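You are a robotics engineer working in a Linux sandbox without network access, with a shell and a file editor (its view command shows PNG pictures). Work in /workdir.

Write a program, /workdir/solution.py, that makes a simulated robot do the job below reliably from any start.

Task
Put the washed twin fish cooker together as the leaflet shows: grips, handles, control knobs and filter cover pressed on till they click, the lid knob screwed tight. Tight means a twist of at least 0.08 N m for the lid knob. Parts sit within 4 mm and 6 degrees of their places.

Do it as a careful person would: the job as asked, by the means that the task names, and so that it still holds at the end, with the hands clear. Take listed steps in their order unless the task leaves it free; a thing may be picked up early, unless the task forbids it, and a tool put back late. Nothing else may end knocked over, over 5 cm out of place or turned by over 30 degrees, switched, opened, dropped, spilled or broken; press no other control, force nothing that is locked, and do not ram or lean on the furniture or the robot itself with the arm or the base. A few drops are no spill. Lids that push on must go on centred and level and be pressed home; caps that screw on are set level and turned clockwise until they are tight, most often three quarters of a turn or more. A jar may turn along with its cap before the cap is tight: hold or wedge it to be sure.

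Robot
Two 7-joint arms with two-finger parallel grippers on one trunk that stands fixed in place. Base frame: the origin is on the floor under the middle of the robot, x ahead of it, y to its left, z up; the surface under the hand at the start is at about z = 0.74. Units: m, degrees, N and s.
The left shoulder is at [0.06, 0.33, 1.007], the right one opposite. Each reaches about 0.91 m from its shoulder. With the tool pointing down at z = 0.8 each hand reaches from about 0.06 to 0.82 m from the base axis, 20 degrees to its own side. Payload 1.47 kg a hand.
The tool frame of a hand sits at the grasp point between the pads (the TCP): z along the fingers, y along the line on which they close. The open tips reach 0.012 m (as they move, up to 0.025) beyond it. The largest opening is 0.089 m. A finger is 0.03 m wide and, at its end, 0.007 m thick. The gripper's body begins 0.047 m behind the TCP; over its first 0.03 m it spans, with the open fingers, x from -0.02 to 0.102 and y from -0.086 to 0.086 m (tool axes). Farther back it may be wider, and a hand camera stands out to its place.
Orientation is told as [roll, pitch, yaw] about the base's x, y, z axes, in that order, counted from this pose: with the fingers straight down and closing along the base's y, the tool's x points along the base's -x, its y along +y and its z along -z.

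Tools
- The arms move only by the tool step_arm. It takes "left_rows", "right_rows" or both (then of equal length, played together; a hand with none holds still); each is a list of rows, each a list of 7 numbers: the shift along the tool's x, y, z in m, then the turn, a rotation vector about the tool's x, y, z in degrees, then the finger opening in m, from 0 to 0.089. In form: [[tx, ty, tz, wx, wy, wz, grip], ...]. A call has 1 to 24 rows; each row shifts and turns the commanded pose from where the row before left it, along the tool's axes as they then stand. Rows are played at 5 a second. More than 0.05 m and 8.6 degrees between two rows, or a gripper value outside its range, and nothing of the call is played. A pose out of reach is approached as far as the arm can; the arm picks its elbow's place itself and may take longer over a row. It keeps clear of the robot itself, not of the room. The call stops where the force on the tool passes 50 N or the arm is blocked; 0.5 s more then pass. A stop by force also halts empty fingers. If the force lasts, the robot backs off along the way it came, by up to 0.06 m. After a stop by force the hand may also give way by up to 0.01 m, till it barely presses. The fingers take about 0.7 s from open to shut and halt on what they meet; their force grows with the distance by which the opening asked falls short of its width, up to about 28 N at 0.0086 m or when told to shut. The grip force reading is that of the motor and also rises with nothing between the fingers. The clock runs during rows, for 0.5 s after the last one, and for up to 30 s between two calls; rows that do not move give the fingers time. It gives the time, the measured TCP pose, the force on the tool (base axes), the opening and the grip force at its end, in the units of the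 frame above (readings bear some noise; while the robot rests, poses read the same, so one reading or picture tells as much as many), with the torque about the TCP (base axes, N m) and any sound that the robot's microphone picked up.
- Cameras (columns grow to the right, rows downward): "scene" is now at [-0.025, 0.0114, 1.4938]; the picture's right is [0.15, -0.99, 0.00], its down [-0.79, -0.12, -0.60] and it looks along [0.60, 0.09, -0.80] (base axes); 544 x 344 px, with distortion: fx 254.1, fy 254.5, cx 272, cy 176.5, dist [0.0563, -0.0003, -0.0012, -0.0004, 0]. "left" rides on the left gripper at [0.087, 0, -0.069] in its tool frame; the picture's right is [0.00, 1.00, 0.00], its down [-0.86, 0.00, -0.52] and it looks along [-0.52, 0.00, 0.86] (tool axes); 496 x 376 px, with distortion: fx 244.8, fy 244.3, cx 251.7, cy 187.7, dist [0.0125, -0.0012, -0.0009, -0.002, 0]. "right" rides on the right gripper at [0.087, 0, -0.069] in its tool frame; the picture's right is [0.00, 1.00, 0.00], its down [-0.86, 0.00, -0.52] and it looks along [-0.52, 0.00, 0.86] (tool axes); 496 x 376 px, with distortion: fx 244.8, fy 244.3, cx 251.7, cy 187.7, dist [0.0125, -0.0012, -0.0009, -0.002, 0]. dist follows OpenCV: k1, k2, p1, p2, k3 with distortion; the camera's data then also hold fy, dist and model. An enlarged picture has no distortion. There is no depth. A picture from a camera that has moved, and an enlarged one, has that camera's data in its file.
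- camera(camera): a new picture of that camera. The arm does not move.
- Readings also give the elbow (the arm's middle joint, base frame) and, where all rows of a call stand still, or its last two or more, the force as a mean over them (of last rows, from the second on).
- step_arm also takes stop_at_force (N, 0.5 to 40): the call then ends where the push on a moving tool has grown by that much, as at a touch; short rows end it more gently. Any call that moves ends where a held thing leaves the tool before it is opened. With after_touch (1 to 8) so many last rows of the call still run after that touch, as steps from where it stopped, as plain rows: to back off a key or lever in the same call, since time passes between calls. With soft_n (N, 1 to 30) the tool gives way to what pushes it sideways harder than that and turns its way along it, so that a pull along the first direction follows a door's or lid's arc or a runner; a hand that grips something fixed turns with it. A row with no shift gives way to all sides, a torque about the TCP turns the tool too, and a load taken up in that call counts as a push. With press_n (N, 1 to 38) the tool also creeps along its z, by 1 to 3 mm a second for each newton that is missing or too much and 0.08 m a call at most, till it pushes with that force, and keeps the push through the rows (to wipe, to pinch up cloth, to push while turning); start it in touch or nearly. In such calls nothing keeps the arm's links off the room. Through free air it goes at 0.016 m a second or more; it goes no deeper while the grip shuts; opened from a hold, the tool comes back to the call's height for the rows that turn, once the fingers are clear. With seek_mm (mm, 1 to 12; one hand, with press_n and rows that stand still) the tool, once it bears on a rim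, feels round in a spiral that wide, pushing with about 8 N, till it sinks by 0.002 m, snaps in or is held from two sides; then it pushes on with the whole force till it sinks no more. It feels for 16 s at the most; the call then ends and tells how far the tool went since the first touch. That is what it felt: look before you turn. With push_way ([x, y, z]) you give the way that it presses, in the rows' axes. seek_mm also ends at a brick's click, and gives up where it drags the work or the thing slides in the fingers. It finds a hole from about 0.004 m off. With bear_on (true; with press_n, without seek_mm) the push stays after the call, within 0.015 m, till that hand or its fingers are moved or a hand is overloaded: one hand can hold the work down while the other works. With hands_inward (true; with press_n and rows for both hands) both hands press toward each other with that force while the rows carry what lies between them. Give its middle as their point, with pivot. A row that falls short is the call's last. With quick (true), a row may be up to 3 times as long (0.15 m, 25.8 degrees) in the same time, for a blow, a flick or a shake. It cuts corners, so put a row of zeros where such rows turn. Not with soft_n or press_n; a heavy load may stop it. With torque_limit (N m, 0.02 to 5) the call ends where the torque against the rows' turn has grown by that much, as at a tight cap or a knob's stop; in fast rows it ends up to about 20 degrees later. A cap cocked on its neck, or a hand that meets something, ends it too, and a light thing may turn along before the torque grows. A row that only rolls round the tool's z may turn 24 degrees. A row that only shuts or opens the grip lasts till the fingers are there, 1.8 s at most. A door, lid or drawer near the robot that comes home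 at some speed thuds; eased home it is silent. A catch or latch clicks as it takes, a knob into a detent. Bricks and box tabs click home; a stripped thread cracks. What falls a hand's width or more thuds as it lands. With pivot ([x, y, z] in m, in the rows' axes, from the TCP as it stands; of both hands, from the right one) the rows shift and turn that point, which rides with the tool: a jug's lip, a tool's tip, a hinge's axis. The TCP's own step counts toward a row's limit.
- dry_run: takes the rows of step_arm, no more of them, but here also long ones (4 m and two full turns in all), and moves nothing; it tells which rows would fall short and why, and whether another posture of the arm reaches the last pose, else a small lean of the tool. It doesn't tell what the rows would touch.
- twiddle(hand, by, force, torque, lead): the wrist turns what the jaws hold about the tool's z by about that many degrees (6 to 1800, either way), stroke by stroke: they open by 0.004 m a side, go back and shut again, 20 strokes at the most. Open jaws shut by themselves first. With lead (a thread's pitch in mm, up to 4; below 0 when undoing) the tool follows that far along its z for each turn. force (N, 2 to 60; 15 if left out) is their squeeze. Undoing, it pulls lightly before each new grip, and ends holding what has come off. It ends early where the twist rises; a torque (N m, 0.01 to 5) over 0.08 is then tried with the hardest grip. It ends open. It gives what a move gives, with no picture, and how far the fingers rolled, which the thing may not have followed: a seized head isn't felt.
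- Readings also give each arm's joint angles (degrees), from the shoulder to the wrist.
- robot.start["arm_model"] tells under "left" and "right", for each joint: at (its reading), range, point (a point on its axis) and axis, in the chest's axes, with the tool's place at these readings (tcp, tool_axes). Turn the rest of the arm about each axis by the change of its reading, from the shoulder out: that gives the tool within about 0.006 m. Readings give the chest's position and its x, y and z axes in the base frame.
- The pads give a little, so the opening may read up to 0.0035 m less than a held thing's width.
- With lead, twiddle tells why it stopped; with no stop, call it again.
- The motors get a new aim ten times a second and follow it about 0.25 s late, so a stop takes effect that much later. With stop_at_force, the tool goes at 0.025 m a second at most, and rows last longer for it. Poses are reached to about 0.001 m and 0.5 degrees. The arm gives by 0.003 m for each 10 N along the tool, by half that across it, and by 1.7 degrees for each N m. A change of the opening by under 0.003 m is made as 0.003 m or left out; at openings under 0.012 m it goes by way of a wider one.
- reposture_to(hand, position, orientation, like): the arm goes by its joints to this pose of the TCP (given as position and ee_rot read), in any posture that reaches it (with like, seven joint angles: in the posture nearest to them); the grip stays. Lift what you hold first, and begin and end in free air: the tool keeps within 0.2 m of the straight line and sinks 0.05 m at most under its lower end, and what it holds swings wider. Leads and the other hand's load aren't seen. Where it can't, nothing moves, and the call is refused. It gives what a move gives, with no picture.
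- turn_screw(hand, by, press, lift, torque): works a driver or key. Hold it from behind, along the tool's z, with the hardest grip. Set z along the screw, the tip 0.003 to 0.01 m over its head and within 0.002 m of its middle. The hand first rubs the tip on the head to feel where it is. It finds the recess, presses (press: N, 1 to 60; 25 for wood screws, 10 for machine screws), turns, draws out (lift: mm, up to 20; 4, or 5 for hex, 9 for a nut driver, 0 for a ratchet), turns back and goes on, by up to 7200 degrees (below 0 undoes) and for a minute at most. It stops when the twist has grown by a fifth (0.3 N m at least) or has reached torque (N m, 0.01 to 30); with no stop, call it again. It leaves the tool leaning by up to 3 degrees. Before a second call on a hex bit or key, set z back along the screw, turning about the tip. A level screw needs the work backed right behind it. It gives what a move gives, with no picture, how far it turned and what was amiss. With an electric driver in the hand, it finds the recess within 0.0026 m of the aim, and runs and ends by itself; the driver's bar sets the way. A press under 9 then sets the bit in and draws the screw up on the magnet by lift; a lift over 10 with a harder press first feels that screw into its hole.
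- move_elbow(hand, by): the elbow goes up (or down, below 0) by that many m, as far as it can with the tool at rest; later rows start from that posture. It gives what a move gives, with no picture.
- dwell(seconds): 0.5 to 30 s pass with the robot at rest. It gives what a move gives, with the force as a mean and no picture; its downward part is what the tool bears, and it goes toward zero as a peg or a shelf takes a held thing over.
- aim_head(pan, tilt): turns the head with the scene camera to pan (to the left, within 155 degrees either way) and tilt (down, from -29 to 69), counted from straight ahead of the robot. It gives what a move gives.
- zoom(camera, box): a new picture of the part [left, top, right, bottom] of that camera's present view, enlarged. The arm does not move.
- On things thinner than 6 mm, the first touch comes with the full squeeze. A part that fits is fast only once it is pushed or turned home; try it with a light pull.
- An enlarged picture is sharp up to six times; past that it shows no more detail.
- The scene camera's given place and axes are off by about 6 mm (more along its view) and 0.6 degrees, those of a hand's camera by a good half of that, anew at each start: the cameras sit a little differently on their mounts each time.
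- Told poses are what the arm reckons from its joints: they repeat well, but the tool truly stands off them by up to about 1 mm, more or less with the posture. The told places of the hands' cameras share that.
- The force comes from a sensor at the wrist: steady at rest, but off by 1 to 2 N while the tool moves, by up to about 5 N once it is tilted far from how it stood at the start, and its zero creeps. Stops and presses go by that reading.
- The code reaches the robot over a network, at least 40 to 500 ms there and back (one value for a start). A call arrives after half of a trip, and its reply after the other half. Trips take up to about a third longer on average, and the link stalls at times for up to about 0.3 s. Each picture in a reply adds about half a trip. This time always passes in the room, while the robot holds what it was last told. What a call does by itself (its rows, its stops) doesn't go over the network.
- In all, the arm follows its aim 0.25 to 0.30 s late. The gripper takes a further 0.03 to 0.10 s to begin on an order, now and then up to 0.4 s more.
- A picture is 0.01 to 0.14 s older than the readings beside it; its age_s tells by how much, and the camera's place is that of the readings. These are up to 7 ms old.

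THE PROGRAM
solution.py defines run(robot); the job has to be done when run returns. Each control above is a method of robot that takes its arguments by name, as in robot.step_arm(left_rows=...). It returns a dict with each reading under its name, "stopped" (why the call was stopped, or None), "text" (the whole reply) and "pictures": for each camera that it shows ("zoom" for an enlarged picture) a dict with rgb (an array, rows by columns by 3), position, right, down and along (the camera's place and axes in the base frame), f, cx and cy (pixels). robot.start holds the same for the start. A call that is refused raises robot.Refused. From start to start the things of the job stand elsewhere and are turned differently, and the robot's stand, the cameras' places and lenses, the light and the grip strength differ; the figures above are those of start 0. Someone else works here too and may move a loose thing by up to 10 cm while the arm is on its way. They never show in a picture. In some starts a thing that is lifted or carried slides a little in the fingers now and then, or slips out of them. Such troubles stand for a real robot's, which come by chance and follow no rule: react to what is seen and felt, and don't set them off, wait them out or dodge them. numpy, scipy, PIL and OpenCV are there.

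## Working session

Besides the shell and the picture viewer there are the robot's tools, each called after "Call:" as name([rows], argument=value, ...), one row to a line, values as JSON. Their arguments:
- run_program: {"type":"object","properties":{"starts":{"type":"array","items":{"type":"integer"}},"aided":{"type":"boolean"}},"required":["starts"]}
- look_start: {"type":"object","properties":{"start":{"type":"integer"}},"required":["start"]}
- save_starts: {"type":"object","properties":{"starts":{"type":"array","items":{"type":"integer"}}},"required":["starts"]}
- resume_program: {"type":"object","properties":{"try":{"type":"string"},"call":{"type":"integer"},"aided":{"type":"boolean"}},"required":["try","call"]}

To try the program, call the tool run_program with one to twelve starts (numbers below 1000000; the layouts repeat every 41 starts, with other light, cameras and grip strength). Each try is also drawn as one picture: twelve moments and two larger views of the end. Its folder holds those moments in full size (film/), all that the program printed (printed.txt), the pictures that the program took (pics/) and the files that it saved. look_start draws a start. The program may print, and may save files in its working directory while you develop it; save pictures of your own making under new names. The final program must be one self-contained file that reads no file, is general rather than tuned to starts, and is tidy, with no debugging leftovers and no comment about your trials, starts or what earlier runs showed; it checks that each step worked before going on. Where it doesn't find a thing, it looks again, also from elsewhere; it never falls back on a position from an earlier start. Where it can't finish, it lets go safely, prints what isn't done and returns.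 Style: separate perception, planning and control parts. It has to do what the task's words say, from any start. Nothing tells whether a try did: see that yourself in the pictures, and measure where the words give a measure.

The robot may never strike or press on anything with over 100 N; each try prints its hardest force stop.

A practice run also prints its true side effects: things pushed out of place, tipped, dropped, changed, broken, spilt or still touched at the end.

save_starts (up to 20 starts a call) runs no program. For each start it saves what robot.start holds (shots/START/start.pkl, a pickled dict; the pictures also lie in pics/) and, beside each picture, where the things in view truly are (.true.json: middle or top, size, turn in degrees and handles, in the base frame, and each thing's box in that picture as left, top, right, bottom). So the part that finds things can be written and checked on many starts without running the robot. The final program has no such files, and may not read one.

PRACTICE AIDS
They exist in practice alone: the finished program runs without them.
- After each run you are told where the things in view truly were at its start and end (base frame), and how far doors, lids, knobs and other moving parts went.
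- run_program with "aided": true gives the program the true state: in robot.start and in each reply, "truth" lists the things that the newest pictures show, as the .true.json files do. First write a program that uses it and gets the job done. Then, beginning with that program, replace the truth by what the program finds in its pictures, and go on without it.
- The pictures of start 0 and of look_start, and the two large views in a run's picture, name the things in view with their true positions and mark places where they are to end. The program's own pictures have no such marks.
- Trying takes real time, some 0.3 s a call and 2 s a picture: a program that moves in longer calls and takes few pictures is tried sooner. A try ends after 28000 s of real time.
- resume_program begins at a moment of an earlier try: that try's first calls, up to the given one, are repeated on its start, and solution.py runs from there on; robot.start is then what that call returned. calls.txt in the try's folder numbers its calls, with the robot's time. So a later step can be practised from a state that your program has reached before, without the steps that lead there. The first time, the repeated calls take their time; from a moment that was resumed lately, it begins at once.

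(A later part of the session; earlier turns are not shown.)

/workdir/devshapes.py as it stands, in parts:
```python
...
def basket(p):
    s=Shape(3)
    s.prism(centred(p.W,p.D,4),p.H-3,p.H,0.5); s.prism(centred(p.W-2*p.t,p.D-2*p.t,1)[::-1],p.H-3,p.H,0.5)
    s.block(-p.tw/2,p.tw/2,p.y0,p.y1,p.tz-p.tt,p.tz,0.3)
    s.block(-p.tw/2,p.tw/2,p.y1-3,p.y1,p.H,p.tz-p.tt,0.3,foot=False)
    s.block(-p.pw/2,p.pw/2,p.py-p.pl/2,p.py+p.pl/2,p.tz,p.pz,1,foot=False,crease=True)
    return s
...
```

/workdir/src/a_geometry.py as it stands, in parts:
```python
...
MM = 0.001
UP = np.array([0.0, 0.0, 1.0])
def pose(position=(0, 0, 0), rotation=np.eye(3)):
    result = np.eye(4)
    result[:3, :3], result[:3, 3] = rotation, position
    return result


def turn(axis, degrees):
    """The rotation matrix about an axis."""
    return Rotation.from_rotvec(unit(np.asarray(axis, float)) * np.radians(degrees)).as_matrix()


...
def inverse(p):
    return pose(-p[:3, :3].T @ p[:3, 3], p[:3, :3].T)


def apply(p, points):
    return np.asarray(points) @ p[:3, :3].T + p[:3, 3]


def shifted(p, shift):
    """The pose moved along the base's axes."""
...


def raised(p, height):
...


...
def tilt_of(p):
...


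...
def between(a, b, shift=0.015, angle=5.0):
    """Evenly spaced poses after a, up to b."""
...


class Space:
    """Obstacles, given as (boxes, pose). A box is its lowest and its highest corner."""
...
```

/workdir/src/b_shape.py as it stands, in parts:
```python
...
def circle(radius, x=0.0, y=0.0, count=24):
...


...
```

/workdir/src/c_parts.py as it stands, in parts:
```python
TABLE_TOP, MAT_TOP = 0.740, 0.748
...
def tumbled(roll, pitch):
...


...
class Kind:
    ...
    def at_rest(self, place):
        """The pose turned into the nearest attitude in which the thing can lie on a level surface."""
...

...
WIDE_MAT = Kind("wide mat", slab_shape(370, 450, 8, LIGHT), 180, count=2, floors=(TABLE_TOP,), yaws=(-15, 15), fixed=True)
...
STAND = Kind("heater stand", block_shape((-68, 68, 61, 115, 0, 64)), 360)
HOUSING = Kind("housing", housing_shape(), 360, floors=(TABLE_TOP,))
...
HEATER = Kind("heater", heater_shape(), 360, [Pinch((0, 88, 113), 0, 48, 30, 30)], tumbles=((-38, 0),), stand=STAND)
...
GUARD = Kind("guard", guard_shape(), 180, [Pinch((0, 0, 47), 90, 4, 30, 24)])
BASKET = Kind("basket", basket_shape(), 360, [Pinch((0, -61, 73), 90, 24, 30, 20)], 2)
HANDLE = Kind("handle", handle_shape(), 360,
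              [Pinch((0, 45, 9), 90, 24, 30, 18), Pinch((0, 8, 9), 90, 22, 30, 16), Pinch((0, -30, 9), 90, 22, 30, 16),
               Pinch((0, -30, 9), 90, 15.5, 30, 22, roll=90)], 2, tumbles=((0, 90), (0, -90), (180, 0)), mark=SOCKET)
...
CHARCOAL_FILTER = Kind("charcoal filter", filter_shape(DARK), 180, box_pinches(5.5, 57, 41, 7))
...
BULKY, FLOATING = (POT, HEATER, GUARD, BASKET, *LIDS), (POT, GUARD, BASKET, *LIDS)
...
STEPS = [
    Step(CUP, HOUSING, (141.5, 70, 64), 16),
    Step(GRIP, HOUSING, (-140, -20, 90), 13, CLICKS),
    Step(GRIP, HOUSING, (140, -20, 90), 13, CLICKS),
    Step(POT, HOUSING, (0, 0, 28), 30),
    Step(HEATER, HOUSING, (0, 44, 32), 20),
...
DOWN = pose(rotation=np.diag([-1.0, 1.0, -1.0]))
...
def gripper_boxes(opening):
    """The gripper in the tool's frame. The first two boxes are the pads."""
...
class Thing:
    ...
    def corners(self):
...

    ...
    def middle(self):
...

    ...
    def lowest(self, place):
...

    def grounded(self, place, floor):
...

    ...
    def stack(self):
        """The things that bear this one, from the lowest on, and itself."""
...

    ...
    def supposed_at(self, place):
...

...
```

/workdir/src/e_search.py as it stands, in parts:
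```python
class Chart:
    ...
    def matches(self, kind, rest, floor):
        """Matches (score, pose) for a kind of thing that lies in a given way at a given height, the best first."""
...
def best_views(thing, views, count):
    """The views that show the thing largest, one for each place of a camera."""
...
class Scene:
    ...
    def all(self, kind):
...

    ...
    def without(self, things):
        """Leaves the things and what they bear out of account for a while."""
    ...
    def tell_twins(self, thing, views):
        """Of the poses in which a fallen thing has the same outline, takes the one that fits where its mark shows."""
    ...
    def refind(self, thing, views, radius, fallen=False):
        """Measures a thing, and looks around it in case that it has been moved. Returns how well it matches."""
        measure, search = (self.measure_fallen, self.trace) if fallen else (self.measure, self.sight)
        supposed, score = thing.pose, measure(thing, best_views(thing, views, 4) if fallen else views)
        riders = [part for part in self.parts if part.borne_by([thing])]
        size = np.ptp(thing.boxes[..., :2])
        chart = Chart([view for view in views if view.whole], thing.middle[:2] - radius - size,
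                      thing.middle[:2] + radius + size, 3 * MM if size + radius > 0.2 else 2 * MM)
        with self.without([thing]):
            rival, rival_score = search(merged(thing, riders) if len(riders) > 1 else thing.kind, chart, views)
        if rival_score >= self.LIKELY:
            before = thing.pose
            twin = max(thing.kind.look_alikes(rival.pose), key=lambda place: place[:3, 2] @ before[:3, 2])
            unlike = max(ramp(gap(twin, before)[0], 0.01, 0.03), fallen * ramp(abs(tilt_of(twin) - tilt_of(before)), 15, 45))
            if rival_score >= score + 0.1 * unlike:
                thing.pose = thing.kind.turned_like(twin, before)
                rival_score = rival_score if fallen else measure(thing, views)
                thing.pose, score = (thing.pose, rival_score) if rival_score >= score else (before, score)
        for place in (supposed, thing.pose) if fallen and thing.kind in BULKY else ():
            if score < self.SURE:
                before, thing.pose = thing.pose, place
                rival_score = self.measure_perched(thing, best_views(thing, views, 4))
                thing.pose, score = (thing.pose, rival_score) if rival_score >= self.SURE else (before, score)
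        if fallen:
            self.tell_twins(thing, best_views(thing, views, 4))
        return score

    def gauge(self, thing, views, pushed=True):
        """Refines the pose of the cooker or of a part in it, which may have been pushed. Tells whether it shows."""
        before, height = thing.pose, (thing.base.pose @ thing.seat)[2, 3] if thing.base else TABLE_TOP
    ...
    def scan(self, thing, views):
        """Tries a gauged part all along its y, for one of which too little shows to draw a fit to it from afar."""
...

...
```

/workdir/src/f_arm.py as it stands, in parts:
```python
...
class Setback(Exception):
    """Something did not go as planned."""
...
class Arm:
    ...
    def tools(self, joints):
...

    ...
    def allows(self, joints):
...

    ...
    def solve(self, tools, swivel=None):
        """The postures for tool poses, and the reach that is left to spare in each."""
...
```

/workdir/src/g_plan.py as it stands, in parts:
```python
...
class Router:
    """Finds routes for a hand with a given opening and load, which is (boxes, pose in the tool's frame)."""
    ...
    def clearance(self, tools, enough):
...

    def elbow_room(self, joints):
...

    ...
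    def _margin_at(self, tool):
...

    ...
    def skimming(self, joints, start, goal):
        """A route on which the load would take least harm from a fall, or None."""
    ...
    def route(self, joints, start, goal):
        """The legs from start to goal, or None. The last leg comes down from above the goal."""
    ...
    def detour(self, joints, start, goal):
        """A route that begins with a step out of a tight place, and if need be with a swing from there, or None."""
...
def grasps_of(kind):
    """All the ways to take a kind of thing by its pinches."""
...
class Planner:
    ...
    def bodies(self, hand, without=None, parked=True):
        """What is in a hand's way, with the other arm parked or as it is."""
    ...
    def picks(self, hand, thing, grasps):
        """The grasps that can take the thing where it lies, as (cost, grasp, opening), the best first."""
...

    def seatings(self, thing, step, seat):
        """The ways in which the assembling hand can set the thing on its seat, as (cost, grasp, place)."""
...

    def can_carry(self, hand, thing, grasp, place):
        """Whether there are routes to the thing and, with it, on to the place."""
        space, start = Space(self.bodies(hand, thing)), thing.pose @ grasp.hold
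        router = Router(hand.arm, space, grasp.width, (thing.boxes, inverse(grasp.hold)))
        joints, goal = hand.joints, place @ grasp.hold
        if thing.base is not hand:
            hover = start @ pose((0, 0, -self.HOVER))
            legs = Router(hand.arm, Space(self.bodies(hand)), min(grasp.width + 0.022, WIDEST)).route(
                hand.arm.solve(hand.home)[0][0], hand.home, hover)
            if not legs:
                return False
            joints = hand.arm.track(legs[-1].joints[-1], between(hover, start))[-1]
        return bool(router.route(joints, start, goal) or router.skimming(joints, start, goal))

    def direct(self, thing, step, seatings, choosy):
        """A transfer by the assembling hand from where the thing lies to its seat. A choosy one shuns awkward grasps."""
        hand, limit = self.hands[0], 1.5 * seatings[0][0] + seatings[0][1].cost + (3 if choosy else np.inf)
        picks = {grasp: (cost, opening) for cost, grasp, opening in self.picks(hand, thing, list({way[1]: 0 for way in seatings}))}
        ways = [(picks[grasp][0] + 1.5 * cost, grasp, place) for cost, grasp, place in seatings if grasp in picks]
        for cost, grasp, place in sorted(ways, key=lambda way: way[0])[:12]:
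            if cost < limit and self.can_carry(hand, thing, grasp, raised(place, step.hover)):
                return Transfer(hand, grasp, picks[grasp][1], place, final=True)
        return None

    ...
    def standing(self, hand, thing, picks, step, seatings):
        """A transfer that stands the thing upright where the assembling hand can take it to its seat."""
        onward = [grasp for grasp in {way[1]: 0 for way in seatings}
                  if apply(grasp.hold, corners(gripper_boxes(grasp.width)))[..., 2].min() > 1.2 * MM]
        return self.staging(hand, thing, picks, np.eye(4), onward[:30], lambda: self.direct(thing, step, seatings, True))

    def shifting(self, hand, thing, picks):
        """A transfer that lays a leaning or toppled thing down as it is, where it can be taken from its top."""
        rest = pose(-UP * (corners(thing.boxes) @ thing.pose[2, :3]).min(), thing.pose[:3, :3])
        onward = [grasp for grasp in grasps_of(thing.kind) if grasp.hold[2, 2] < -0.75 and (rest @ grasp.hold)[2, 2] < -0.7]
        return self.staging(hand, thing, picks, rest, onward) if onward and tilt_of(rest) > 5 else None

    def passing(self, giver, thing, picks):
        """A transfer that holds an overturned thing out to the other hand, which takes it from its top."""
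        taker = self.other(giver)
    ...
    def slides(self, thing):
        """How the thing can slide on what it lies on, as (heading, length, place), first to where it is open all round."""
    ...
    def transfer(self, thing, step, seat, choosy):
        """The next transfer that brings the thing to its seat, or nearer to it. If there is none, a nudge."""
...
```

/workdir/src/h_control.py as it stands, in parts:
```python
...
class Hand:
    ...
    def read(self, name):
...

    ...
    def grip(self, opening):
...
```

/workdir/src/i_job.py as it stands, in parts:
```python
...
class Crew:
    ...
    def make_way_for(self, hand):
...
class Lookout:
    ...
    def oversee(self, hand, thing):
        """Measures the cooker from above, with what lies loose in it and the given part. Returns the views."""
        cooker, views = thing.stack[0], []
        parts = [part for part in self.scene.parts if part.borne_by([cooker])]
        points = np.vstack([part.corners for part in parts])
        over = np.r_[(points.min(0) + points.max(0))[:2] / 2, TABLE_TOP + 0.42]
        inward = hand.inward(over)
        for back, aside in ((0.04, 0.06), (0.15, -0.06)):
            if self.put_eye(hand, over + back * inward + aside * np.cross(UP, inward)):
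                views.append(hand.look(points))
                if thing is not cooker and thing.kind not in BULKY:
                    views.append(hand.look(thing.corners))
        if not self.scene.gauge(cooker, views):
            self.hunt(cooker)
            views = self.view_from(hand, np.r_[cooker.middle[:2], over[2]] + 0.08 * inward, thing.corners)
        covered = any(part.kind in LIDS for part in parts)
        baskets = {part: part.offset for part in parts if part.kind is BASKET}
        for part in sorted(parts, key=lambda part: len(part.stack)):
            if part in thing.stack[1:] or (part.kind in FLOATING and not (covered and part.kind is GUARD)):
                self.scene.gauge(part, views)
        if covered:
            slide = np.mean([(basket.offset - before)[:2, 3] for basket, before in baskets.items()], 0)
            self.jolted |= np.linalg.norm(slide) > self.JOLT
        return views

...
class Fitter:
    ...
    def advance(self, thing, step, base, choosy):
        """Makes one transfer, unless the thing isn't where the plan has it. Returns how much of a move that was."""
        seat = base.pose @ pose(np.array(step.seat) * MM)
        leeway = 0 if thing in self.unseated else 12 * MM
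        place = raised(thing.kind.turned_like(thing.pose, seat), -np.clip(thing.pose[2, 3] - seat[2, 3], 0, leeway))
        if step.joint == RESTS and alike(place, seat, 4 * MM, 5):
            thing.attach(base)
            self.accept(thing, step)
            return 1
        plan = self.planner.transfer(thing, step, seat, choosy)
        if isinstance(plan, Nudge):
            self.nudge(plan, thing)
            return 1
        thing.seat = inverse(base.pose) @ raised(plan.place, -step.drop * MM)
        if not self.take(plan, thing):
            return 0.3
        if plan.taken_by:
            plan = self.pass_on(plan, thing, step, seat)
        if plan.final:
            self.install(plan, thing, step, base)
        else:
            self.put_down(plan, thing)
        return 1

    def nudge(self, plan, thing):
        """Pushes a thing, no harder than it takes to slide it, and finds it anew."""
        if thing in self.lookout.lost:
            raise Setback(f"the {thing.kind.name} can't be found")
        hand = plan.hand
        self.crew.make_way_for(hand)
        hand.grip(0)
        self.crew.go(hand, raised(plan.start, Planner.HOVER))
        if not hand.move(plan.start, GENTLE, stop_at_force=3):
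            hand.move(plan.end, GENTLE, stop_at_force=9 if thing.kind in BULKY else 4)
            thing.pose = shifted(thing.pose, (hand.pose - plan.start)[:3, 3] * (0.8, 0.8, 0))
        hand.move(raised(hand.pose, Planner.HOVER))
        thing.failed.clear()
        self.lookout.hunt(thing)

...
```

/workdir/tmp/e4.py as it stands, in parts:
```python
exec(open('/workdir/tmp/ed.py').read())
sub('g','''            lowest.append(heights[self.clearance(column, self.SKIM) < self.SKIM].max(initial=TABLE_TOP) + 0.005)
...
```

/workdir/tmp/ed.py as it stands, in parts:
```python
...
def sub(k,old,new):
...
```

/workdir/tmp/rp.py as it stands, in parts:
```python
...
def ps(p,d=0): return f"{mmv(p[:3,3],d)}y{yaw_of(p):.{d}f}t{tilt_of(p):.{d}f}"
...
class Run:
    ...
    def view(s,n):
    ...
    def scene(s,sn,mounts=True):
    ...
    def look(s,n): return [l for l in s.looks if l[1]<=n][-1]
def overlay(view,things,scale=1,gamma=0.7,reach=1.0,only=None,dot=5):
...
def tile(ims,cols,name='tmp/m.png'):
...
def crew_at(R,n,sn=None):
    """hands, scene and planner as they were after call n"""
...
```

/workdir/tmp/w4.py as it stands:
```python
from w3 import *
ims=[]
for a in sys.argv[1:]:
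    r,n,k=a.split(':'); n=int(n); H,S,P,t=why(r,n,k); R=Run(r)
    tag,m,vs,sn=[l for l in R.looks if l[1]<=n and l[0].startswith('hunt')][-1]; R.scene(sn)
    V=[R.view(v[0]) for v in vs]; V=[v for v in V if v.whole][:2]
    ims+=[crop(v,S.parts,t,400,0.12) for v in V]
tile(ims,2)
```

```bash
cd /workdir/tmp; cat ed.py; cat > e45.py <<'E'
exec(open('/workdir/tmp/ed.py').read())
sub('i','''        for part in sorted(parts, key=lambda part: len(part.stack)):
            if part in thing.stack[1:] or (part.kind in FLOATING and not (covered and part.kind is GUARD)):
                self.scene.gauge(part, views)
''','''        for part in sorted(parts, key=lambda part: len(part.stack)):
            wanted = part in thing.stack[1:] or part.kind in FLOATING
            if wanted and part.kind is not HANDLE and not (covered and part.kind is GUARD):
                if self.scene.gauge(part, views) and covered and part.kind is BASKET:
                    self.scene.scan(part, views)
''')
sub('i','''        """Measures the cooker from above, with what lies loose in it and the given part. Returns the views."""''',
'''        """Measures the cooker from above, with what lies loose in it and the given part. Returns the views.

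        A handle is measured as one with its basket.
        """''')
sub('i','''        if isinstance(plan, Nudge):
            self.nudge(plan, thing)
''','''        if thing in self.lookout.lost and (isinstance(plan, Nudge) or thing.kind in BULKY):
            raise Setback(f"the {thing.kind.name} can't be found")
        if isinstance(plan, Nudge):
            self.nudge(plan, thing)
''')
sub('i','''        if thing in self.lookout.lost:
            raise Setback(f"the {thing.kind.name} can't be found")
        hand = plan.hand
        self.crew.make_way_for(hand)
        hand.grip(0)''','''        hand = plan.hand
        self.crew.make_way_for(hand)
        hand.grip(0)''')
sub('e','''        if fallen:
            self.tell_twins(thing, best_views(thing, views, 4))
        return score
''','''        if fallen:
            self.tell_twins(thing, best_views(thing, views, 4))
        if thing.kind.stand and score >= self.LIKELY and tilt_of(thing.pose) < 5 and thing.bottom < MAT_TOP + 5 * MM:
            self.all(thing.kind.stand)[0].pose = thing.pose
        return score
''')
sub('e','''        """Measures a thing, and looks around it in case that it has been moved. Returns how well it matches."""''',
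'''        """Measures a thing, and looks around it in case that it has been moved. Returns how well it matches.

        A thing that needs a stand to stay upright tells where that is.
        """''')
sub('g','''        """A transfer that stands the thing upright where the assembling hand can take it to its seat."""
        onward''','''        """A transfer that stands the thing upright where the assembling hand can take it to its seat."""
        if thing.kind.stand:
            return None
        onward''')
sub('g','''        """A transfer that lays a leaning or toppled thing down as it is, where it can be taken from its top."""
        rest = pose(-UP * (corners(thing.boxes) @ thing.pose[2, :3]).min(), thing.pose[:3, :3])
''','''        """A transfer that lays a leaning or toppled thing down as it is, where it can be taken from its top.

        One that needs a stand is laid down as it would lean without.
        """
        attitude = tumbled(*thing.kind.tumbles[0]) if thing.kind.stand else thing.pose[:3, :3]
        rest = pose(-UP * (corners(thing.boxes) @ attitude[2]).min(), attitude)
''')
E
python e45.py; grep -n "def tumbled" -A4 ../src/*.py; grep -n "def resting" -A6 ../src/*.py
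```

```text
import re,os
os.chdir('/workdir/src')
F={f[0]:f for f in os.listdir('.') if f.endswith('.py')}
def sub(k,old,new):
    s=open(F[k]).read(); assert s.count(old)==1,(k,s.count(old),old); open(F[k],'w').write(s.replace(old,new))
def fn(k,name,new):
    """replace a function / method ('Class.name' or 'name'); new='' deletes it"""
    s=open(F[k]).read(); start=0; ind=''
    if '.' in name:
        c,name=name.split('.'); start=re.search(rf'^class {c}\b',s,re.M).start(); ind='    '
    m=re.compile(rf'^{ind}(@[^\n]*\n{ind})?(def|class) {name}\b.*?(?=^{ind}\S|^\S|\Z)',re.S|re.M).search(s,start); assert m,(k,name)
    old=m.group(0); tail=old[len(old.rstrip('\n')):]
    open(F[k],'w').write(s[:m.start()]+(new.strip('\n')+tail if new else '')+s[m.end():])
../src/c_parts.py:249:def tumbled(roll, pitch):
../src/c_parts.py-250-    return turn((0, 1, 0), pitch) @ turn((1, 0, 0), roll)
../src/c_parts.py-251-
../src/c_parts.py-252-
../src/c_parts.py-253-@dataclass(eq=False)
../src/e_search.py:69:def resting(kind, roll, pitch=0):
../src/e_search.py-70-    """The pose of a thing that lies turned about its x and y axes, with its lowest point at height 0."""
../src/e_search.py-71-    rotation = tumbled(roll, pitch)
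../src/e_search.py-72-    return pose(-UP * (corners(kind.shape.boxes) @ rotation[2]).min(), rotation)
../src/e_search.py-73-
../src/e_search.py-74-
../src/e_search.py-75-def template(shape, rest):
```

```bash
cd /workdir/tmp; export OMP_NUM_THREADS=1 OPENBLAS_NUM_THREADS=1; cat > b2.py <<'E'
exec(open('/workdir/tmp/rp.py').read())
R=Run('045_start30')
def plan(P,t,seat,step):
    t0=time.time()
    try:
        p=P.transfer(t,step,seat,True)
        print(type(p).__name__,p.hand.side,*((p.final,ps(p.grasp.hold),ps(p.place)) if isinstance(p,Transfer) else ()),round(time.time()-t0,1),flush=True); return p
    except Setback as e: print(e,time.time()-t0,flush=True)
H,S,P=crew_at(R,261); t=S.all(HEATER)[0]; S.all(STAND)[0].pose=t.pose; sp=t.pose
step=STEPS[4]; seat=S.all(HOUSING)[0].pose@pose(np.array(step.seat)*MM)
plan(P,t,seat,step)
H,S,P=crew_at(R,297); t=S.all(HEATER)[0]; S.all(STAND)[0].pose=sp; print(ps(t.pose))
se=P.seatings(t,step,seat); h=H[0]
print(len(P.picks(h,t,list({w[1]:0 for w in se}))),len(P.picks(h,t,grasps_of(HEATER))))
p=plan(P,t,seat,step)
if p and not p.final:
    t.pose=p.place; plan(P,t,seat,step)
E
python b2.py
```

```text
Transfer left False (1 88 120)y180t175 (450 600 767)y180t38 46.0
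(378 523 763)y-89t38
0 86
Transfer left False (0 85 127)y-0t168 (425 525 767)y0t38 1.2
Transfer left True (0 88 122)y180t180 (597 195 772)y-90t0 0.4
```

```bash
cd /workdir/tmp; export OMP_NUM_THREADS=1 OPENBLAS_NUM_THREADS=1; cat > b1.py <<'E'
exec(open('/workdir/tmp/rp.py').read())
R=Run('045_start30')
H,S,P=crew_at(R,261); t=S.all(HEATER)[0]; S.all(STAND)[0].pose=t.pose
for f in S.parts: print(f.kind.name,ps(f.pose), round(Space([(f.boxes,f.pose)]).clearance(t.pose,t.boxes,0.05)[0]*1e3,1))
step=STEPS[4]; seat=S.all(HOUSING)[0].pose@pose(np.array(step.seat)*MM)
se=P.seatings(t,step,seat); h=H[0]
_,g,p=se[0]
space, start = Space(P.bodies(h, t)), t.pose @ g.hold
router = Router(h.arm, space, g.width, (t.boxes, inverse(g.hold)))
goal=raised(p,step.hover)@g.hold
for dz in np.arange(0,0.16,0.01):
    print(round(dz,2), np.round(router.clearance(raised(start,dz),0.03)*1e3,1), [f.kind.name for f in S.parts+S.fixtures if f is not t and Space([(f.boxes,f.pose)]).clearance(raised(t.pose,dz),t.boxes,0.05)[0]<0.003])
print(router._margin_at(start), router._margin_at(goal))
E
python b1.py; cat > b3.py <<'E'
exec(open('/workdir/tmp/rp.py').read())
R=Run('045_start30'); tag,n,vs,sn=R.look(261); S=R.scene(sn); t=S.all(HEATER)[0]; S.all(STAND)[0].pose=t.pose
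V=[R.view(v[0]) for v in vs]
tile([overlay(v,S.parts+S.all(STAND),1.5) for v in V],2)
E
python b3.py
```

```text
housing (552 196 740)y-90t0 16.0
pot (552 196 768)y-89t0 24.6
heater (558 455 748)y-66t0 -45.8
lid (524 -115 748)y-0t0 50.0
guard (477 -334 748)y91t0 50.0
basket (332 -2 749)y-173t8 50.0
basket (311 -245 748)y-10t0 50.0
handle (702 -74 748)y-0t0 50.0
handle (756 -74 748)y0t0 50.0
filter cover (677 -335 748)y156t0 50.0
side grip (533 336 830)y-90t0 50.0
side grip (532 56 830)y-90t0 50.0
charcoal filter (728 -261 748)y0t0 50.0
grease filter (729 -191 748)y180t0 50.0
red knob (379 769 748)y-72t0 50.0
white knob (303 774 747)y-34t29 50.0
lid knob (778 -434 748)y-2t0 50.0
drip cup (622 53 804)y-90t0 50.0
0.0 [-1.] ['heater stand', 'wide mat']
0.01 [9.] []
0.02 [16.] []
0.03 [16.] []
0.04 [16.] []
0.05 [12.2] []
0.06 [2.2] ['housing']
0.07 [-5.3] ['housing', 'side grip']
0.08 [-9.6] ['housing', 'side grip']
0.09 [-5.9] ['housing', 'side grip']
0.1 [1.] ['side grip']
0.11 [6.5] []
0.12 [13.8] []
0.13 [16.6] []
0.14 [26.6] []
0.15 [30.] []
-0.0014999999999999944 0.002
```

View /workdir/tmp/m.png

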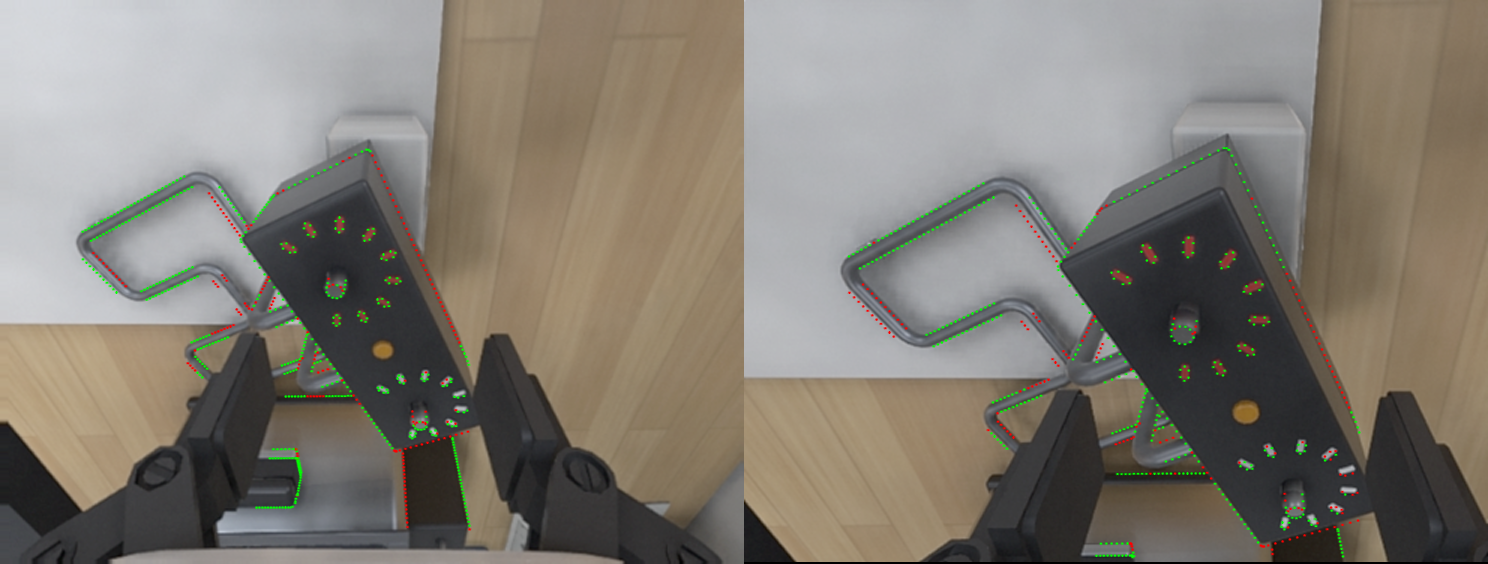

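```bash
cd /workdir/tmp; export OMP_NUM_THREADS=1 OPENBLAS_NUM_THREADS=1; cat > e46.py <<'E'
exec(open('/workdir/tmp/ed.py').read())
sub('e','''        if thing.kind.stand and score >= self.LIKELY and tilt_of(thing.pose) < 5 and thing.bottom < MAT_TOP + 5 * MM:
            self.all(thing.kind.stand)[0].pose = thing.pose
''','')
sub('e','''        """Measures a thing, and looks around it in case that it has been moved. Returns how well it matches.

        A thing that needs a stand to stay upright tells where that is.
        """''','''        """Measures a thing, and looks around it in case that it has been moved. Returns how well it matches."""''')
sub('g','''    def can_carry(self, hand, thing, grasp, place):
        """Whether there are routes to the thing and, with it, on to the place."""''',
'''    def can_carry(self, hand, thing, grasp, place, detours=False):
        """Whether there are routes to the thing and, with it, on to the place."""''')
sub('g','''        return bool(router.route(joints, start, goal) or router.skimming(joints, start, goal))''',
'''        ways = [router.route] + [router.skimming] * (not thing.kind.stand) + [router.detour] * detours
        return any(way(joints, start, goal) for way in ways)''')
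sub('g','''        for cost, grasp, place in sorted(ways, key=lambda way: way[0])[:12]:
            if cost < limit and self.can_carry(hand, thing, grasp, raised(place, step.hover)):''',
'''        ways = sorted(ways, key=lambda way: way[0])[:12]
        for (cost, grasp, place), detours in [(way, False) for way in ways] + [(way, True) for way in ways[:2] if not choosy]:
            if cost < limit and self.can_carry(hand, thing, grasp, raised(place, step.hover), detours):''')
E
python e46.py; sed -i 's/ S.all(STAND)\[0\].pose=t.pose; sp=t.pose//; s/ S.all(STAND)\[0\].pose=sp;//' b2.py; cat >> b2.py <<'E'
H,S,P=crew_at(R,261); t=S.all(HEATER)[0]; h=H[0]; _,g,p=se[0]
router = Router(h.arm, Space(P.bodies(h,t)), g.width, (t.boxes, inverse(g.hold)))
st=t.pose@g.hold
for l in router.detour(h.arm.solve(st)[0][0],st,raised(p,step.hover)@g.hold): print(ps(l.tools[0]),ps(l.tools[-1]),np.round(router.clearance(l.tools,0.03)*1e3,0))
E
python b2.py
```

```text
Transfer left True (0 88 122)y180t180 (597 195 772)y-90t0 3.2
(378 523 763)y-89t38
0 96
Transfer left False (0 85 127)y-0t168 (425 525 767)y0t38 1.5
Transfer left True (0 88 122)y180t180 (597 195 772)y-90t0 0.5
(637 497 874)y114t180 (637 518 882)y114t180 [3. 5. 8. 8.]
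(637 518 896)y114t180 (637 518 1014)y114t180 [ 8.  8.  8. 11. 12. 12. 12. 20. 30. 30.]
(645 500 1014)y113t180 (685 195 1014)y90t180 [30. 30. 23. 23. 23. 24. 30. 30. 30. 30. 30. 25. 24. 24. 25. 24.]
(685 195 1014)y90t180 (685 195 924)y90t180 [24. 22. 12.  9.  9.  9.  9.  5.]
```

```bash
cd /workdir/tmp; export OMP_NUM_THREADS=1 OPENBLAS_NUM_THREADS=1; python tr.py 045_start21 780 900 | cut -c1-200 | head -40; cat w3.py; cat n1.py; python w4.py "045_start21:824:charcoal filter"
```

```text
784  measure charcoal filter .95 (449 -100 748)y-180t0 (-1.2 -.2 .3)[0 0 .1] ERR(-1 0 0)y0t0/0
787  gripped 56.8 27.3 [.5, -.5, 0]
787  skim len .48/.33 1.1s
790  > (559.1 16.1 934.7) F [.3, -.1, -.3] w 0 ['heard: thud', 'the held thing left the tool; the commanded pose is now the measured one']
790 SETBACK the left hand was the held thing left the tool; the commanded pose is now the measured one
796  gauge housing .63 (-.1 -.1 0)[0 0 -.1]ERR(-1 0 1)y0t0/0
796  gauge pot .73 (0 .1 0)[0 0 -.4]ERR(1 -1 0)y0t0/0 due (1.1 1.1 0)[0 0 -.2]
796  gauge basket .71 (0 .2 0)[0 0 0]ERR(-1 0 0)y0t0/0 due (.9 -.8 0)[0 0 -.4]
796  gauge basket .70 (0 .1 0)[0 0 0]ERR(0 -1 0)y-1t0/0 due (-.2 .2 0)[0 0 .7]
796  gauge lid .83 (0 -.2 0)[0 0 .4]ERR(0 0 -1)y0t0/0 due (.2 .2 0)[0 0 -.2]
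810  HUNT .16 charcoal filter .94 (559 -24 748)y-73t1 ERR(-2 0 1)y0t1/0 3s
824  HUNT .03 charcoal filter .94 (559 -24 748)y-73t1 ERR(-2 0 1)y0t1/0 3s
824 SETBACK no hand can take the charcoal filter where it lies
829  gauge housing .63 (.2 .1 0)[0 0 .1]ERR(-1 0 0)y0t0/0
829  gauge pot .72 (0 -.2 0)[0 0 .3]ERR(1 -1 0)y1t0/0 due (1.1 .9 0)[0 0 .1]
829  gauge basket .72 (0 0 0)[0 0 0]ERR(-1 0 0)y0t0/0 due (.9 -.7 0)[0 0 -.4]
829  gauge basket .71 (-.1 .1 0)[0 0 0]ERR(0 -1 0)y-1t0/0 due (-.2 .3 0)[0 0 .7]
829  gauge lid .83 (0 .2 0)[0 0 -.3]ERR(0 0 -1)y0t0/0 due (.2 .2 0)[0 0 -.1]
843  HUNT .16 charcoal filter .86 (559 -24 748)y-73t1 ERR(-2 0 1)y0t1/0 3s
857  HUNT .03 charcoal filter .95 (559 -24 748)y-73t1 ERR(-2 0 0)y0t1/0 2s
857 SETBACK no hand can take the charcoal filter where it lies
862  gauge housing .62 (-.2 -.7 0)[0 0 0]ERR(-1 -1 0)y1t0/0
862  gauge pot .66 (0 -.1 0)[0 0 0]ERR(1 -1 0)y1t0/0 due (1.1 .8 0)[0 0 .1]
862  gauge basket .69 (0 -.4 0)[0 0 0]ERR(-1 -2 0)y0t0/0 due (.9 -1.1 0)[0 0 -.4]
862  gauge basket .71 (-.1 -.2 0)[0 0 .1]ERR(0 -2 0)y-1t0/0 due (-.2 0 0)[0 0 .7]
862  gauge lid .83 (0 0 0)[0 0 0]ERR(0 -1 -1)y0t0/0 due (.1 .1 0)[0 0 -.1]
876  HUNT .16 charcoal filter .89 (559 -24 748)y-73t1 ERR(-2 0 1)y0t1/0 3s
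890  HUNT .03 charcoal filter .95 (559 -24 748)y-73t1 ERR(-2 0 1)y0t1/0 2s
890 SETBACK no hand can take the charcoal filter where it lies
895  gauge housing .62 (.3 .7 0)[0 0 -.1]ERR(-1 0 0)y0t0/0
895  gauge pot .68 (0 .3 0)[0 0 -.1]ERR(1 0 0)y0t0/0 due (1.1 1.1 0)[0 0 0]
895  gauge basket .72 (.1 .3 0)[0 0 .1]ERR(0 -1 0)y0t0/0 due (1.0 -.9 0)[0 0 -.4]
895  gauge basket .72 (.1 .3 0)[0 0 .1]ERR(1 -1 0)y-1t0/0 due (-.2 .3 0)[0 0 .8]
895  gauge lid .83 (.1 -.1 0)[0 0 .1]ERR(0 0 -1)y0t0/0 due (.3 .3 0)[0 0 -.1]
from rp import *
def why(r,n,kind):
    R=Run(r); H,S,P=crew_at(R,n); c=[t for t in S.parts if t.kind.name.startswith(kind) and t.base is None]; t=c[0] if len(c)==1 else max(c,key=lambda t:tilt_of(t.pose))
    print(r,ps(t.pose),'bottom',round(t.bottom,4),'matdepth',np.round(S.mat_depths(t.corners).max()*1e3))
    G=grasps_of(t.kind)
    for h in H:
        pk=P.picks(h,t,G); print(' ',h.side,len(G),len(pk),[(round(c,1),ps(g.hold),round(o*1e3)) for c,g,o in pk[:2]])
        tools=t.pose@np.array([g.hold for g in G]); ok=np.degrees(np.arccos(-tools[:,2,2].clip(-1,1)))<76
        sp=Space(P.bodies(h,t)); gaps=np.array([sp.clearance(tl,gripper_boxes(g.width+0.005),0.01)[0] if o else -1 for tl,g,o in zip(tools,G,ok)])
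        b=np.argsort(-gaps)[:3]; print('   best gaps',[(round(gaps[i]*1e3,1),ps(G[i].hold),round(G[i].width*1e3)) for i in b])
    return H,S,P,t
if __name__=='__main__':
    for a in sys.argv[1:]:
        r,n,k=a.split(':'); why(r,int(n),k)
from rp import *
def show(P,t,plans,name):
    g=np.indices((300,300)).transpose(1,2,0)[::-1,::-1]*0.0015+t.middle[:2]-0.225
    im=cv2.cvtColor((np.clip((P.scene.space().tops(g,0,1.02)-0.73)/0.1,0,1)**.5*255).astype('u1'),cv2.COLOR_GRAY2BGR)
    px=lambda p:tuple(int(v) for v in (299-(p[:2]-t.middle[:2]+0.225)/0.0015)[::-1])
    for p in plans:
        if p:
            a,b=[apply(x,(0,0,0.024)) for x in(p.start,p.end)]; cv2.arrowedLine(im,px(a),px(b),(0,0,255),2); cv2.line(im,px(a),px(apply(p.start,(0,0,-0.08))),(0,255,0),1)
    cv2.putText(im,name,(2,12),0,0.4,(255,255,0)); return im
if __name__=='__main__':
    ims=[]
    for a in sys.argv[1:]:
        r,n,kind=a.split(':'); R=Run(r); H,S,P=crew_at(R,int(n)); c=[t for t in S.parts if t.kind.name.startswith(kind) and t.base is None]; t=c[0] if len(c)==1 else min(c,key=lambda t:t.bottom)
        t0=time.time(); n=len(P.slides(t)); t1=time.time(); p=P.nudging(t); print(a,ps(t.pose),n,p and (p.hand.side,ps(p.start),ps(p.end)),f'{t1-t0:.1f} {time.time()-t1:.1f}s'); ims.append(show(P,t,[p],a))
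    tile(ims,3)
045_start21 (559 -24 748)y-73t1 bottom 0.7476 matdepth 68.0
  left 2048 0 []
   best gaps [(np.float64(-1.0), '(8 0 26)y180t160', 41), (np.float64(-1.0), '(8 0 26)y-0t160', 41), (np.float64(-1.2), '(24 0 26)y180t160', 41)]
  right 2048 0 []
   best gaps [(np.float64(-3.3), '(11 0 25)y180t150', 41), (np.float64(-3.5), '(28 0 25)y-0t150', 41), (np.float64(-4.1), '(24 0 26)y180t160', 41)]
```

View /workdir/tmp/m.png

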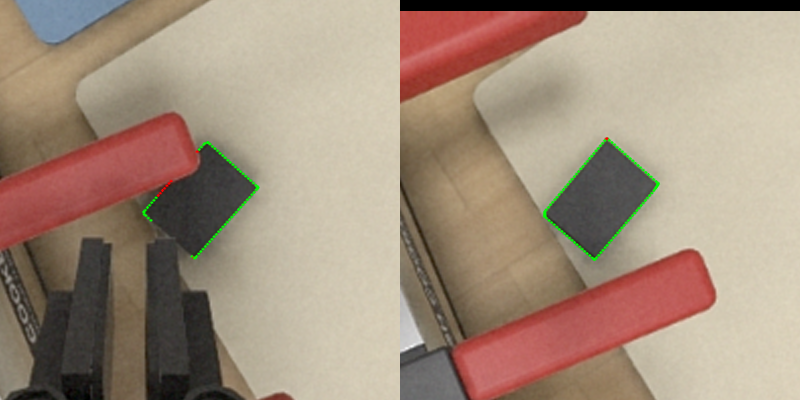

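```bash
cd /workdir/tmp; export OMP_NUM_THREADS=1 OPENBLAS_NUM_THREADS=1; cat > n2.py <<'E'
from rp import *
def pushing(self, hand, thing, yaw, length, floor, LE=(0,20,40,55,68)):
        way, boxes, itself = turn(UP, yaw)[:, 0], gripper_boxes(0), Space([(thing.boxes, thing.pose)])
        lying = Space([(thing.boxes, thing.grounded(thing.kind.at_rest(thing.pose), floor))])
        router = Router(hand.arm, Space(self.bodies(hand, thing)), 0); why=collections.Counter(); ok=[]
        leans = [(lean,i,turn((*axis, 0), lean)) for lean in LE for i,axis in enumerate(circle(1, count=8 if lean else 1))]
        for (L,ii,lean), rise, spin in itertools.product(leans, (3 * MM, 0.011), (90, 270, 0, 180)):
            tool = pose(rotation=turn(UP, yaw) @ lean @ turn(UP, spin)) @ DOWN
            tips = apply(tool, corners(boxes[:2]).reshape(-1, 3))
            tool = shifted(tool, (*thing.middle[:2], floor + rise) - tips[tips[:, 2] < tips[:, 2].min() + MM].mean(0))
            line = np.array([shifted(tool, -back * way) for back in np.arange(0, np.ptp(thing.boxes) + 0.03, 2 * MM)])
            gaps = itself.clearance(line, boxes, 6 * MM)
            if max(gaps.min(), lying.clearance(line, boxes, MM).min()) > -3 * MM or gaps[-1] < 3 * MM:
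                why['miss']+=1; continue
            start = line[np.flatnonzero(gaps < 3 * MM)[-1] + 1]
            end = shifted(start, (length + 4 * MM) * way)
            way_in = between(raised(start, self.HOVER), start)
            path = np.array([raised(start, self.HOVER), *way_in, *between(start, end, 0.01), raised(end, self.HOVER)])
            joints, slacks = hand.arm.solve(path)
            if not min(router.clearance(path, 3 * MM).min(), itself.clearance(way_in, boxes, 3 * MM).min()) > 2 * MM: why['hit']+=1
            elif not (hand.arm.allows(joints).all() and slacks.min() > 0.01 and np.abs(joints[:, 6]).max() < 150): why['arm']+=1
            elif not router.elbow_room(joints).min() > Router.ELBOW_MARGIN: why['elbow']+=1
            elif not router.route(hand.arm.solve(hand.home)[0][0], hand.home, path[0]): why['route']+=1
            else: ok.append((L,ii,rise,spin))
        return dict(why),ok
R=Run('045_start21'); H,S,P=crew_at(R,824); t=S.all(CHARCOAL_FILTER)[0]
sl=P.slides(t); print(len(sl)); done=set()
for yaw,length,place in sl:
    if yaw in done: continue
    with t.supposed_at(place):
        can=any(P.picks(h,t,grasps_of(t.kind)) for h in H)
    if not can: continue
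    done.add(yaw)
    for h in H: print(round(yaw%360),length,h.side,*pushing(P,h,t,yaw,length,t.lowest(place)),flush=True)
    if len(done)>4: break
E
timeout 500 python n2.py
```

```text
125
257 0.13 left {'hit': 117, 'miss': 147} []
257 0.13 right {'hit': 117, 'miss': 147} []
272 0.13 left {'hit': 116, 'miss': 148} []
272 0.13 right {'hit': 116, 'miss': 148} []
242 0.13 left {'hit': 117, 'miss': 147} []
242 0.13 right {'hit': 117, 'miss': 147} []
287 0.13 left {'hit': 116, 'miss': 148} []
287 0.13 right {'hit': 116, 'miss': 148} []
227 0.13 left {'hit': 116, 'miss': 147, 'arm': 1} []
227 0.13 right {'hit': 117, 'miss': 147} []
```

```bash
cd /workdir/tmp; export OMP_NUM_THREADS=1 OPENBLAS_NUM_THREADS=1; cat > n3.py <<'E'
from rp import *
R=Run('045_start21'); H,S,P=crew_at(R,824); t=thing=S.all(CHARCOAL_FILTER)[0]; hand=H[0]
for p in S.parts: print(p.kind.name,ps(p.pose),end='; ')
print(t.boxes*1e3); print(np.round(gripper_boxes(0)*1e3).reshape(-1,6))
yaw,length,floor=257,0.06,0.748
way, boxes, itself = turn(UP, yaw)[:, 0], gripper_boxes(0), Space([(thing.boxes, thing.pose)])
for L in (20,30,40,55):
  for spin in (0,90,180,270):
    tool = pose(rotation=turn(UP, yaw) @ turn((0,1,0),L) @ turn(UP, spin)) @ DOWN
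    tips = apply(tool, corners(boxes[:2]).reshape(-1, 3))
    tool = shifted(tool, (*thing.middle[:2], floor + 3*MM) - tips[tips[:, 2] < tips[:, 2].min() + MM].mean(0))
    line = np.array([shifted(tool, -back * way) for back in np.arange(0, np.ptp(thing.boxes) + 0.03, 2 * MM)])
    gaps = itself.clearance(line, boxes, 6 * MM)
    start = line[np.flatnonzero(gaps < 3 * MM)[-1] + 1]; end = shifted(start, (length + 4 * MM) * way)
    way_in = between(raised(start, 0.045), start)
    path = np.array([raised(start, 0.045), *way_in, *between(start, end, 0.01), raised(end, 0.045)])
    hits=[(f.kind.name,round(Space([(f.boxes,f.pose)]).clearance(path,boxes,0.01).min()*1e3,1)) for f in S.parts+S.fixtures if f is not t]
    print(L,spin,np.round(tool[:3,2],2),ps(start),round(gaps.min()*1e3,1),[h for h in hits if h[1]<3],round(itself.clearance(way_in, boxes, 3 * MM).min()*1e3,1))
E
timeout 500 python n3.py
```

```text
housing (579 183 740)y-10t0; pot (580 184 768)y-10t0; heater (587 227 772)y-9t0; lid (579 184 861)y-10t0; guard (579 178 786)y-10t0; basket (525 182 789)y-10t0; basket (629 165 789)y-9t0; handle (608 34 872)y-9t0; handle (502 51 872)y-10t0; filter cover (748 -345 748)y57t0; side grip (437 187 830)y-10t0; side grip (713 140 830)y-10t0; drip cup (730 229 804)y-10t0; charcoal filter (559 -24 748)y-73t1; grease filter (582 206 872)y-11t0; red knob (563 320 900)y-9t0; white knob (638 307 900)y-11t0; lid knob (751 -433 748)y0t0; [[[-28.4 -20.3   0. ]
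  [ 28.4  20.3   8.8]]]
[[ -15.   -8.  -16.   15.   -0.   24.]
 [ -15.    0.  -16.   15.    8.   24.]
 [  -9.  -12.  -16.    9.   -7.   16.]
 [  -9.    7.  -16.    9.   12.   16.]
 [ -14.  -22.  -38.   14.   -0.   -9.]
 [ -14.    0.  -38.   14.   22.   -9.]
 [  -9.  -58.  -92.    9.  -40.  -42.]
 [  -9.   40.  -92.    9.   58.  -42.]
 [ -24.  -52. -150.   24.   52.  -47.]
 [ -53.  -20. -122.  -24.   20.  -82.]
 [  24.   -8. -125.   72.    8.  -75.]
 [  68.  -15.  -98.  104.   15.  -55.]
 [ -48.  -48. -260.   48.   48. -150.]]
20 0 [ 0.08  0.33 -0.94] (570 22 779)y77t160 -6.2 [('housing', np.float64(-5.4)), ('pot', np.float64(-8.7)), ('lid', np.float64(-12.3)), ('handle', np.float64(-26.8)), ('handle', np.float64(0.2))] 3.0
20 90 [ 0.08  0.33 -0.94] (569 19 776)y167t160 -6.3 [('handle', np.float64(-24.7)), ('handle', np.float64(-14.1))] 3.0
20 180 [ 0.08  0.33 -0.94] (570 22 779)y-103t160 -6.2 [('handle', np.float64(-26.8)), ('handle', np.float64(0.2))] 3.0
20 270 [ 0.08  0.33 -0.94] (569 19 776)y-13t160 -6.3 [('handle', np.float64(-16.6))] 3.0
30 0 [ 0.11  0.49 -0.87] (569 17 780)y77t150 -6.2 [('handle', np.float64(-25.3)), ('handle', np.float64(-0.1))] 3.0
30 90 [ 0.11  0.49 -0.87] (569 17 776)y167t150 -6.3 [('handle', np.float64(-10.0)), ('handle', np.float64(-12.9))] 3.0
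30 180 [ 0.11  0.49 -0.87] (569 17 780)y-103t150 -6.2 [('handle', np.float64(-25.3)), ('handle', np.float64(-0.1))] 3.0
30 270 [ 0.11  0.49 -0.87] (569 17 776)y-13t150 -6.3 [('handle', np.float64(-3.1))] 3.0
40 0 [ 0.14  0.63 -0.77] (568 15 779)y77t140 -6.2 [('handle', np.float64(-16.5)), ('handle', np.float64(-0.1))] 3.0
40 90 [ 0.14  0.63 -0.77] (568 15 775)y167t140 -6.3 [('handle', np.float64(1.4)), ('handle', np.float64(-10.3))] 3.0Traceback (most recent call last):
  File "/workdir/tmp/n3.py", line 14, in <module>
    start = line[np.flatnonzero(gaps < 3 * MM)[-1] + 1]; end = shifted(start, (length + 4 * MM) * way)
            ~~~~^^^^^^^^^^^^^^^^^^^^^^^^^^^^^^^^^^^^^^^
IndexError: index 44 is out of bounds for axis 0 with size 44
```

```bash
cd /workdir/tmp; export OMP_NUM_THREADS=1 OPENBLAS_NUM_THREADS=1; grep -n "FILTER = \|def filter_pinches\|def edge_pinches\|def along" -A3 ../src/c_parts.py | head -40; cat > n4.py <<'E'
from rp import *
R=Run('045_start21'); H,S,P=crew_at(R,824); t=thing=S.all(CHARCOAL_FILTER)[0]; hand=H[0]
for h in S.all(HANDLE): print(np.round(h.corners.min(0)*1e3),np.round(h.corners.max(0)*1e3))
G=[g for g in grasps_of(t.kind) if (t.pose@g.hold)[2,2]<-0.24 and not g.askew]
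print(len(G),collections.Counter(round(180-tilt_of(t.pose@g.hold),-1) for g in G))
rows=[]
for g in G:
    tl=t.pose@g.hold
    hits=[(round(Space([(f.boxes,f.pose)]).clearance(tl,gripper_boxes(g.width+0.005),0.01)[0]*1e3,1),f.kind.name) for f in S.parts+S.fixtures if f is not t and f.kind in (HANDLE,WIDE_MAT,HOUSING)]
    rows.append((min(h for h in hits if h[1]=='handle'),min(h for h in hits if h[1]!='handle'),ps(g.hold),np.round(tl[:3,2],2)))
for r in sorted(rows,key=lambda r:-r[0][0])[:14]: print(*r)
E
timeout 500 python n4.py
```

```text
322:GREASE_FILTER = Kind("grease filter", filter_shape(LIGHT), 180, box_pinches(5.5, 57, 41, 7))
323:CHARCOAL_FILTER = Kind("charcoal filter", filter_shape(DARK), 180, box_pinches(5.5, 57, 41, 7))
324-RED_KNOB, WHITE_KNOB = (Kind(name, knob_shape(colour), 360, round_pinches(8.5, 30, 17), tumbles=((90, 0), (180, 0)),
325-                             mark=SHAFT_HOLE, pointer=True) for name, colour in (("red knob", RED), ("white knob", LIGHT)))
326-LID_KNOB = Kind("lid knob", lid_knob_shape(), ROUND, round_pinches(21.5, 34, 13) + round_pinches(7.5, 18, 15),
[588. -26. 872.] [630.  96. 890.]
[482.  -9. 872.] [524. 112. 890.]
640 Counter({np.float64(50.0): 104, np.float64(60.0): 96, np.float64(70.0): 88, np.float64(40.0): 88, np.float64(30.0): 80, np.float64(10.0): 72, np.float64(20.0): 64, np.float64(0.0): 48})
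(np.float64(10.0), 'handle') (np.float64(-65.2), 'housing') (-19 0 12)y180t110 [ 0.27 -0.89 -0.35]
(np.float64(10.0), 'handle') (np.float64(-63.5), 'housing') (-17 0 12)y180t110 [ 0.27 -0.89 -0.35]
(np.float64(10.0), 'handle') (np.float64(-61.8), 'housing') (-15 0 11)y180t110 [ 0.27 -0.89 -0.35]
(np.float64(10.0), 'handle') (np.float64(-60.1), 'housing') (-13 0 10)y180t110 [ 0.27 -0.89 -0.35]
(np.float64(10.0), 'handle') (np.float64(-58.5), 'housing') (-11 0 10)y180t110 [ 0.27 -0.89 -0.35]
(np.float64(10.0), 'handle') (np.float64(-56.8), 'housing') (-9 0 9)y180t110 [ 0.27 -0.89 -0.35]
(np.float64(10.0), 'handle') (np.float64(-3.3), 'wide mat') (11 0 25)y180t150 [-0.16  0.49 -0.86]
(np.float64(10.0), 'handle') (np.float64(-5.0), 'wide mat') (10 0 23)y180t150 [-0.16  0.49 -0.86]
(np.float64(10.0), 'handle') (np.float64(-6.7), 'wide mat') (9 0 21)y180t150 [-0.16  0.49 -0.86]
(np.float64(10.0), 'handle') (np.float64(-8.4), 'wide mat') (8 0 19)y180t150 [-0.16  0.49 -0.86]
(np.float64(10.0), 'handle') (np.float64(-10.2), 'wide mat') (7 0 18)y180t150 [-0.16  0.49 -0.86]
(np.float64(10.0), 'handle') (np.float64(-5.3), 'wide mat') (14 0 22)y180t140 [-0.2   0.62 -0.76]
(np.float64(10.0), 'handle') (np.float64(-6.8), 'wide mat') (13 0 21)y180t140 [-0.2   0.62 -0.76]
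(np.float64(10.0), 'handle') (np.float64(-8.3), 'wide mat') (12 0 19)y180t140 [-0.2   0.62 -0.76]
```

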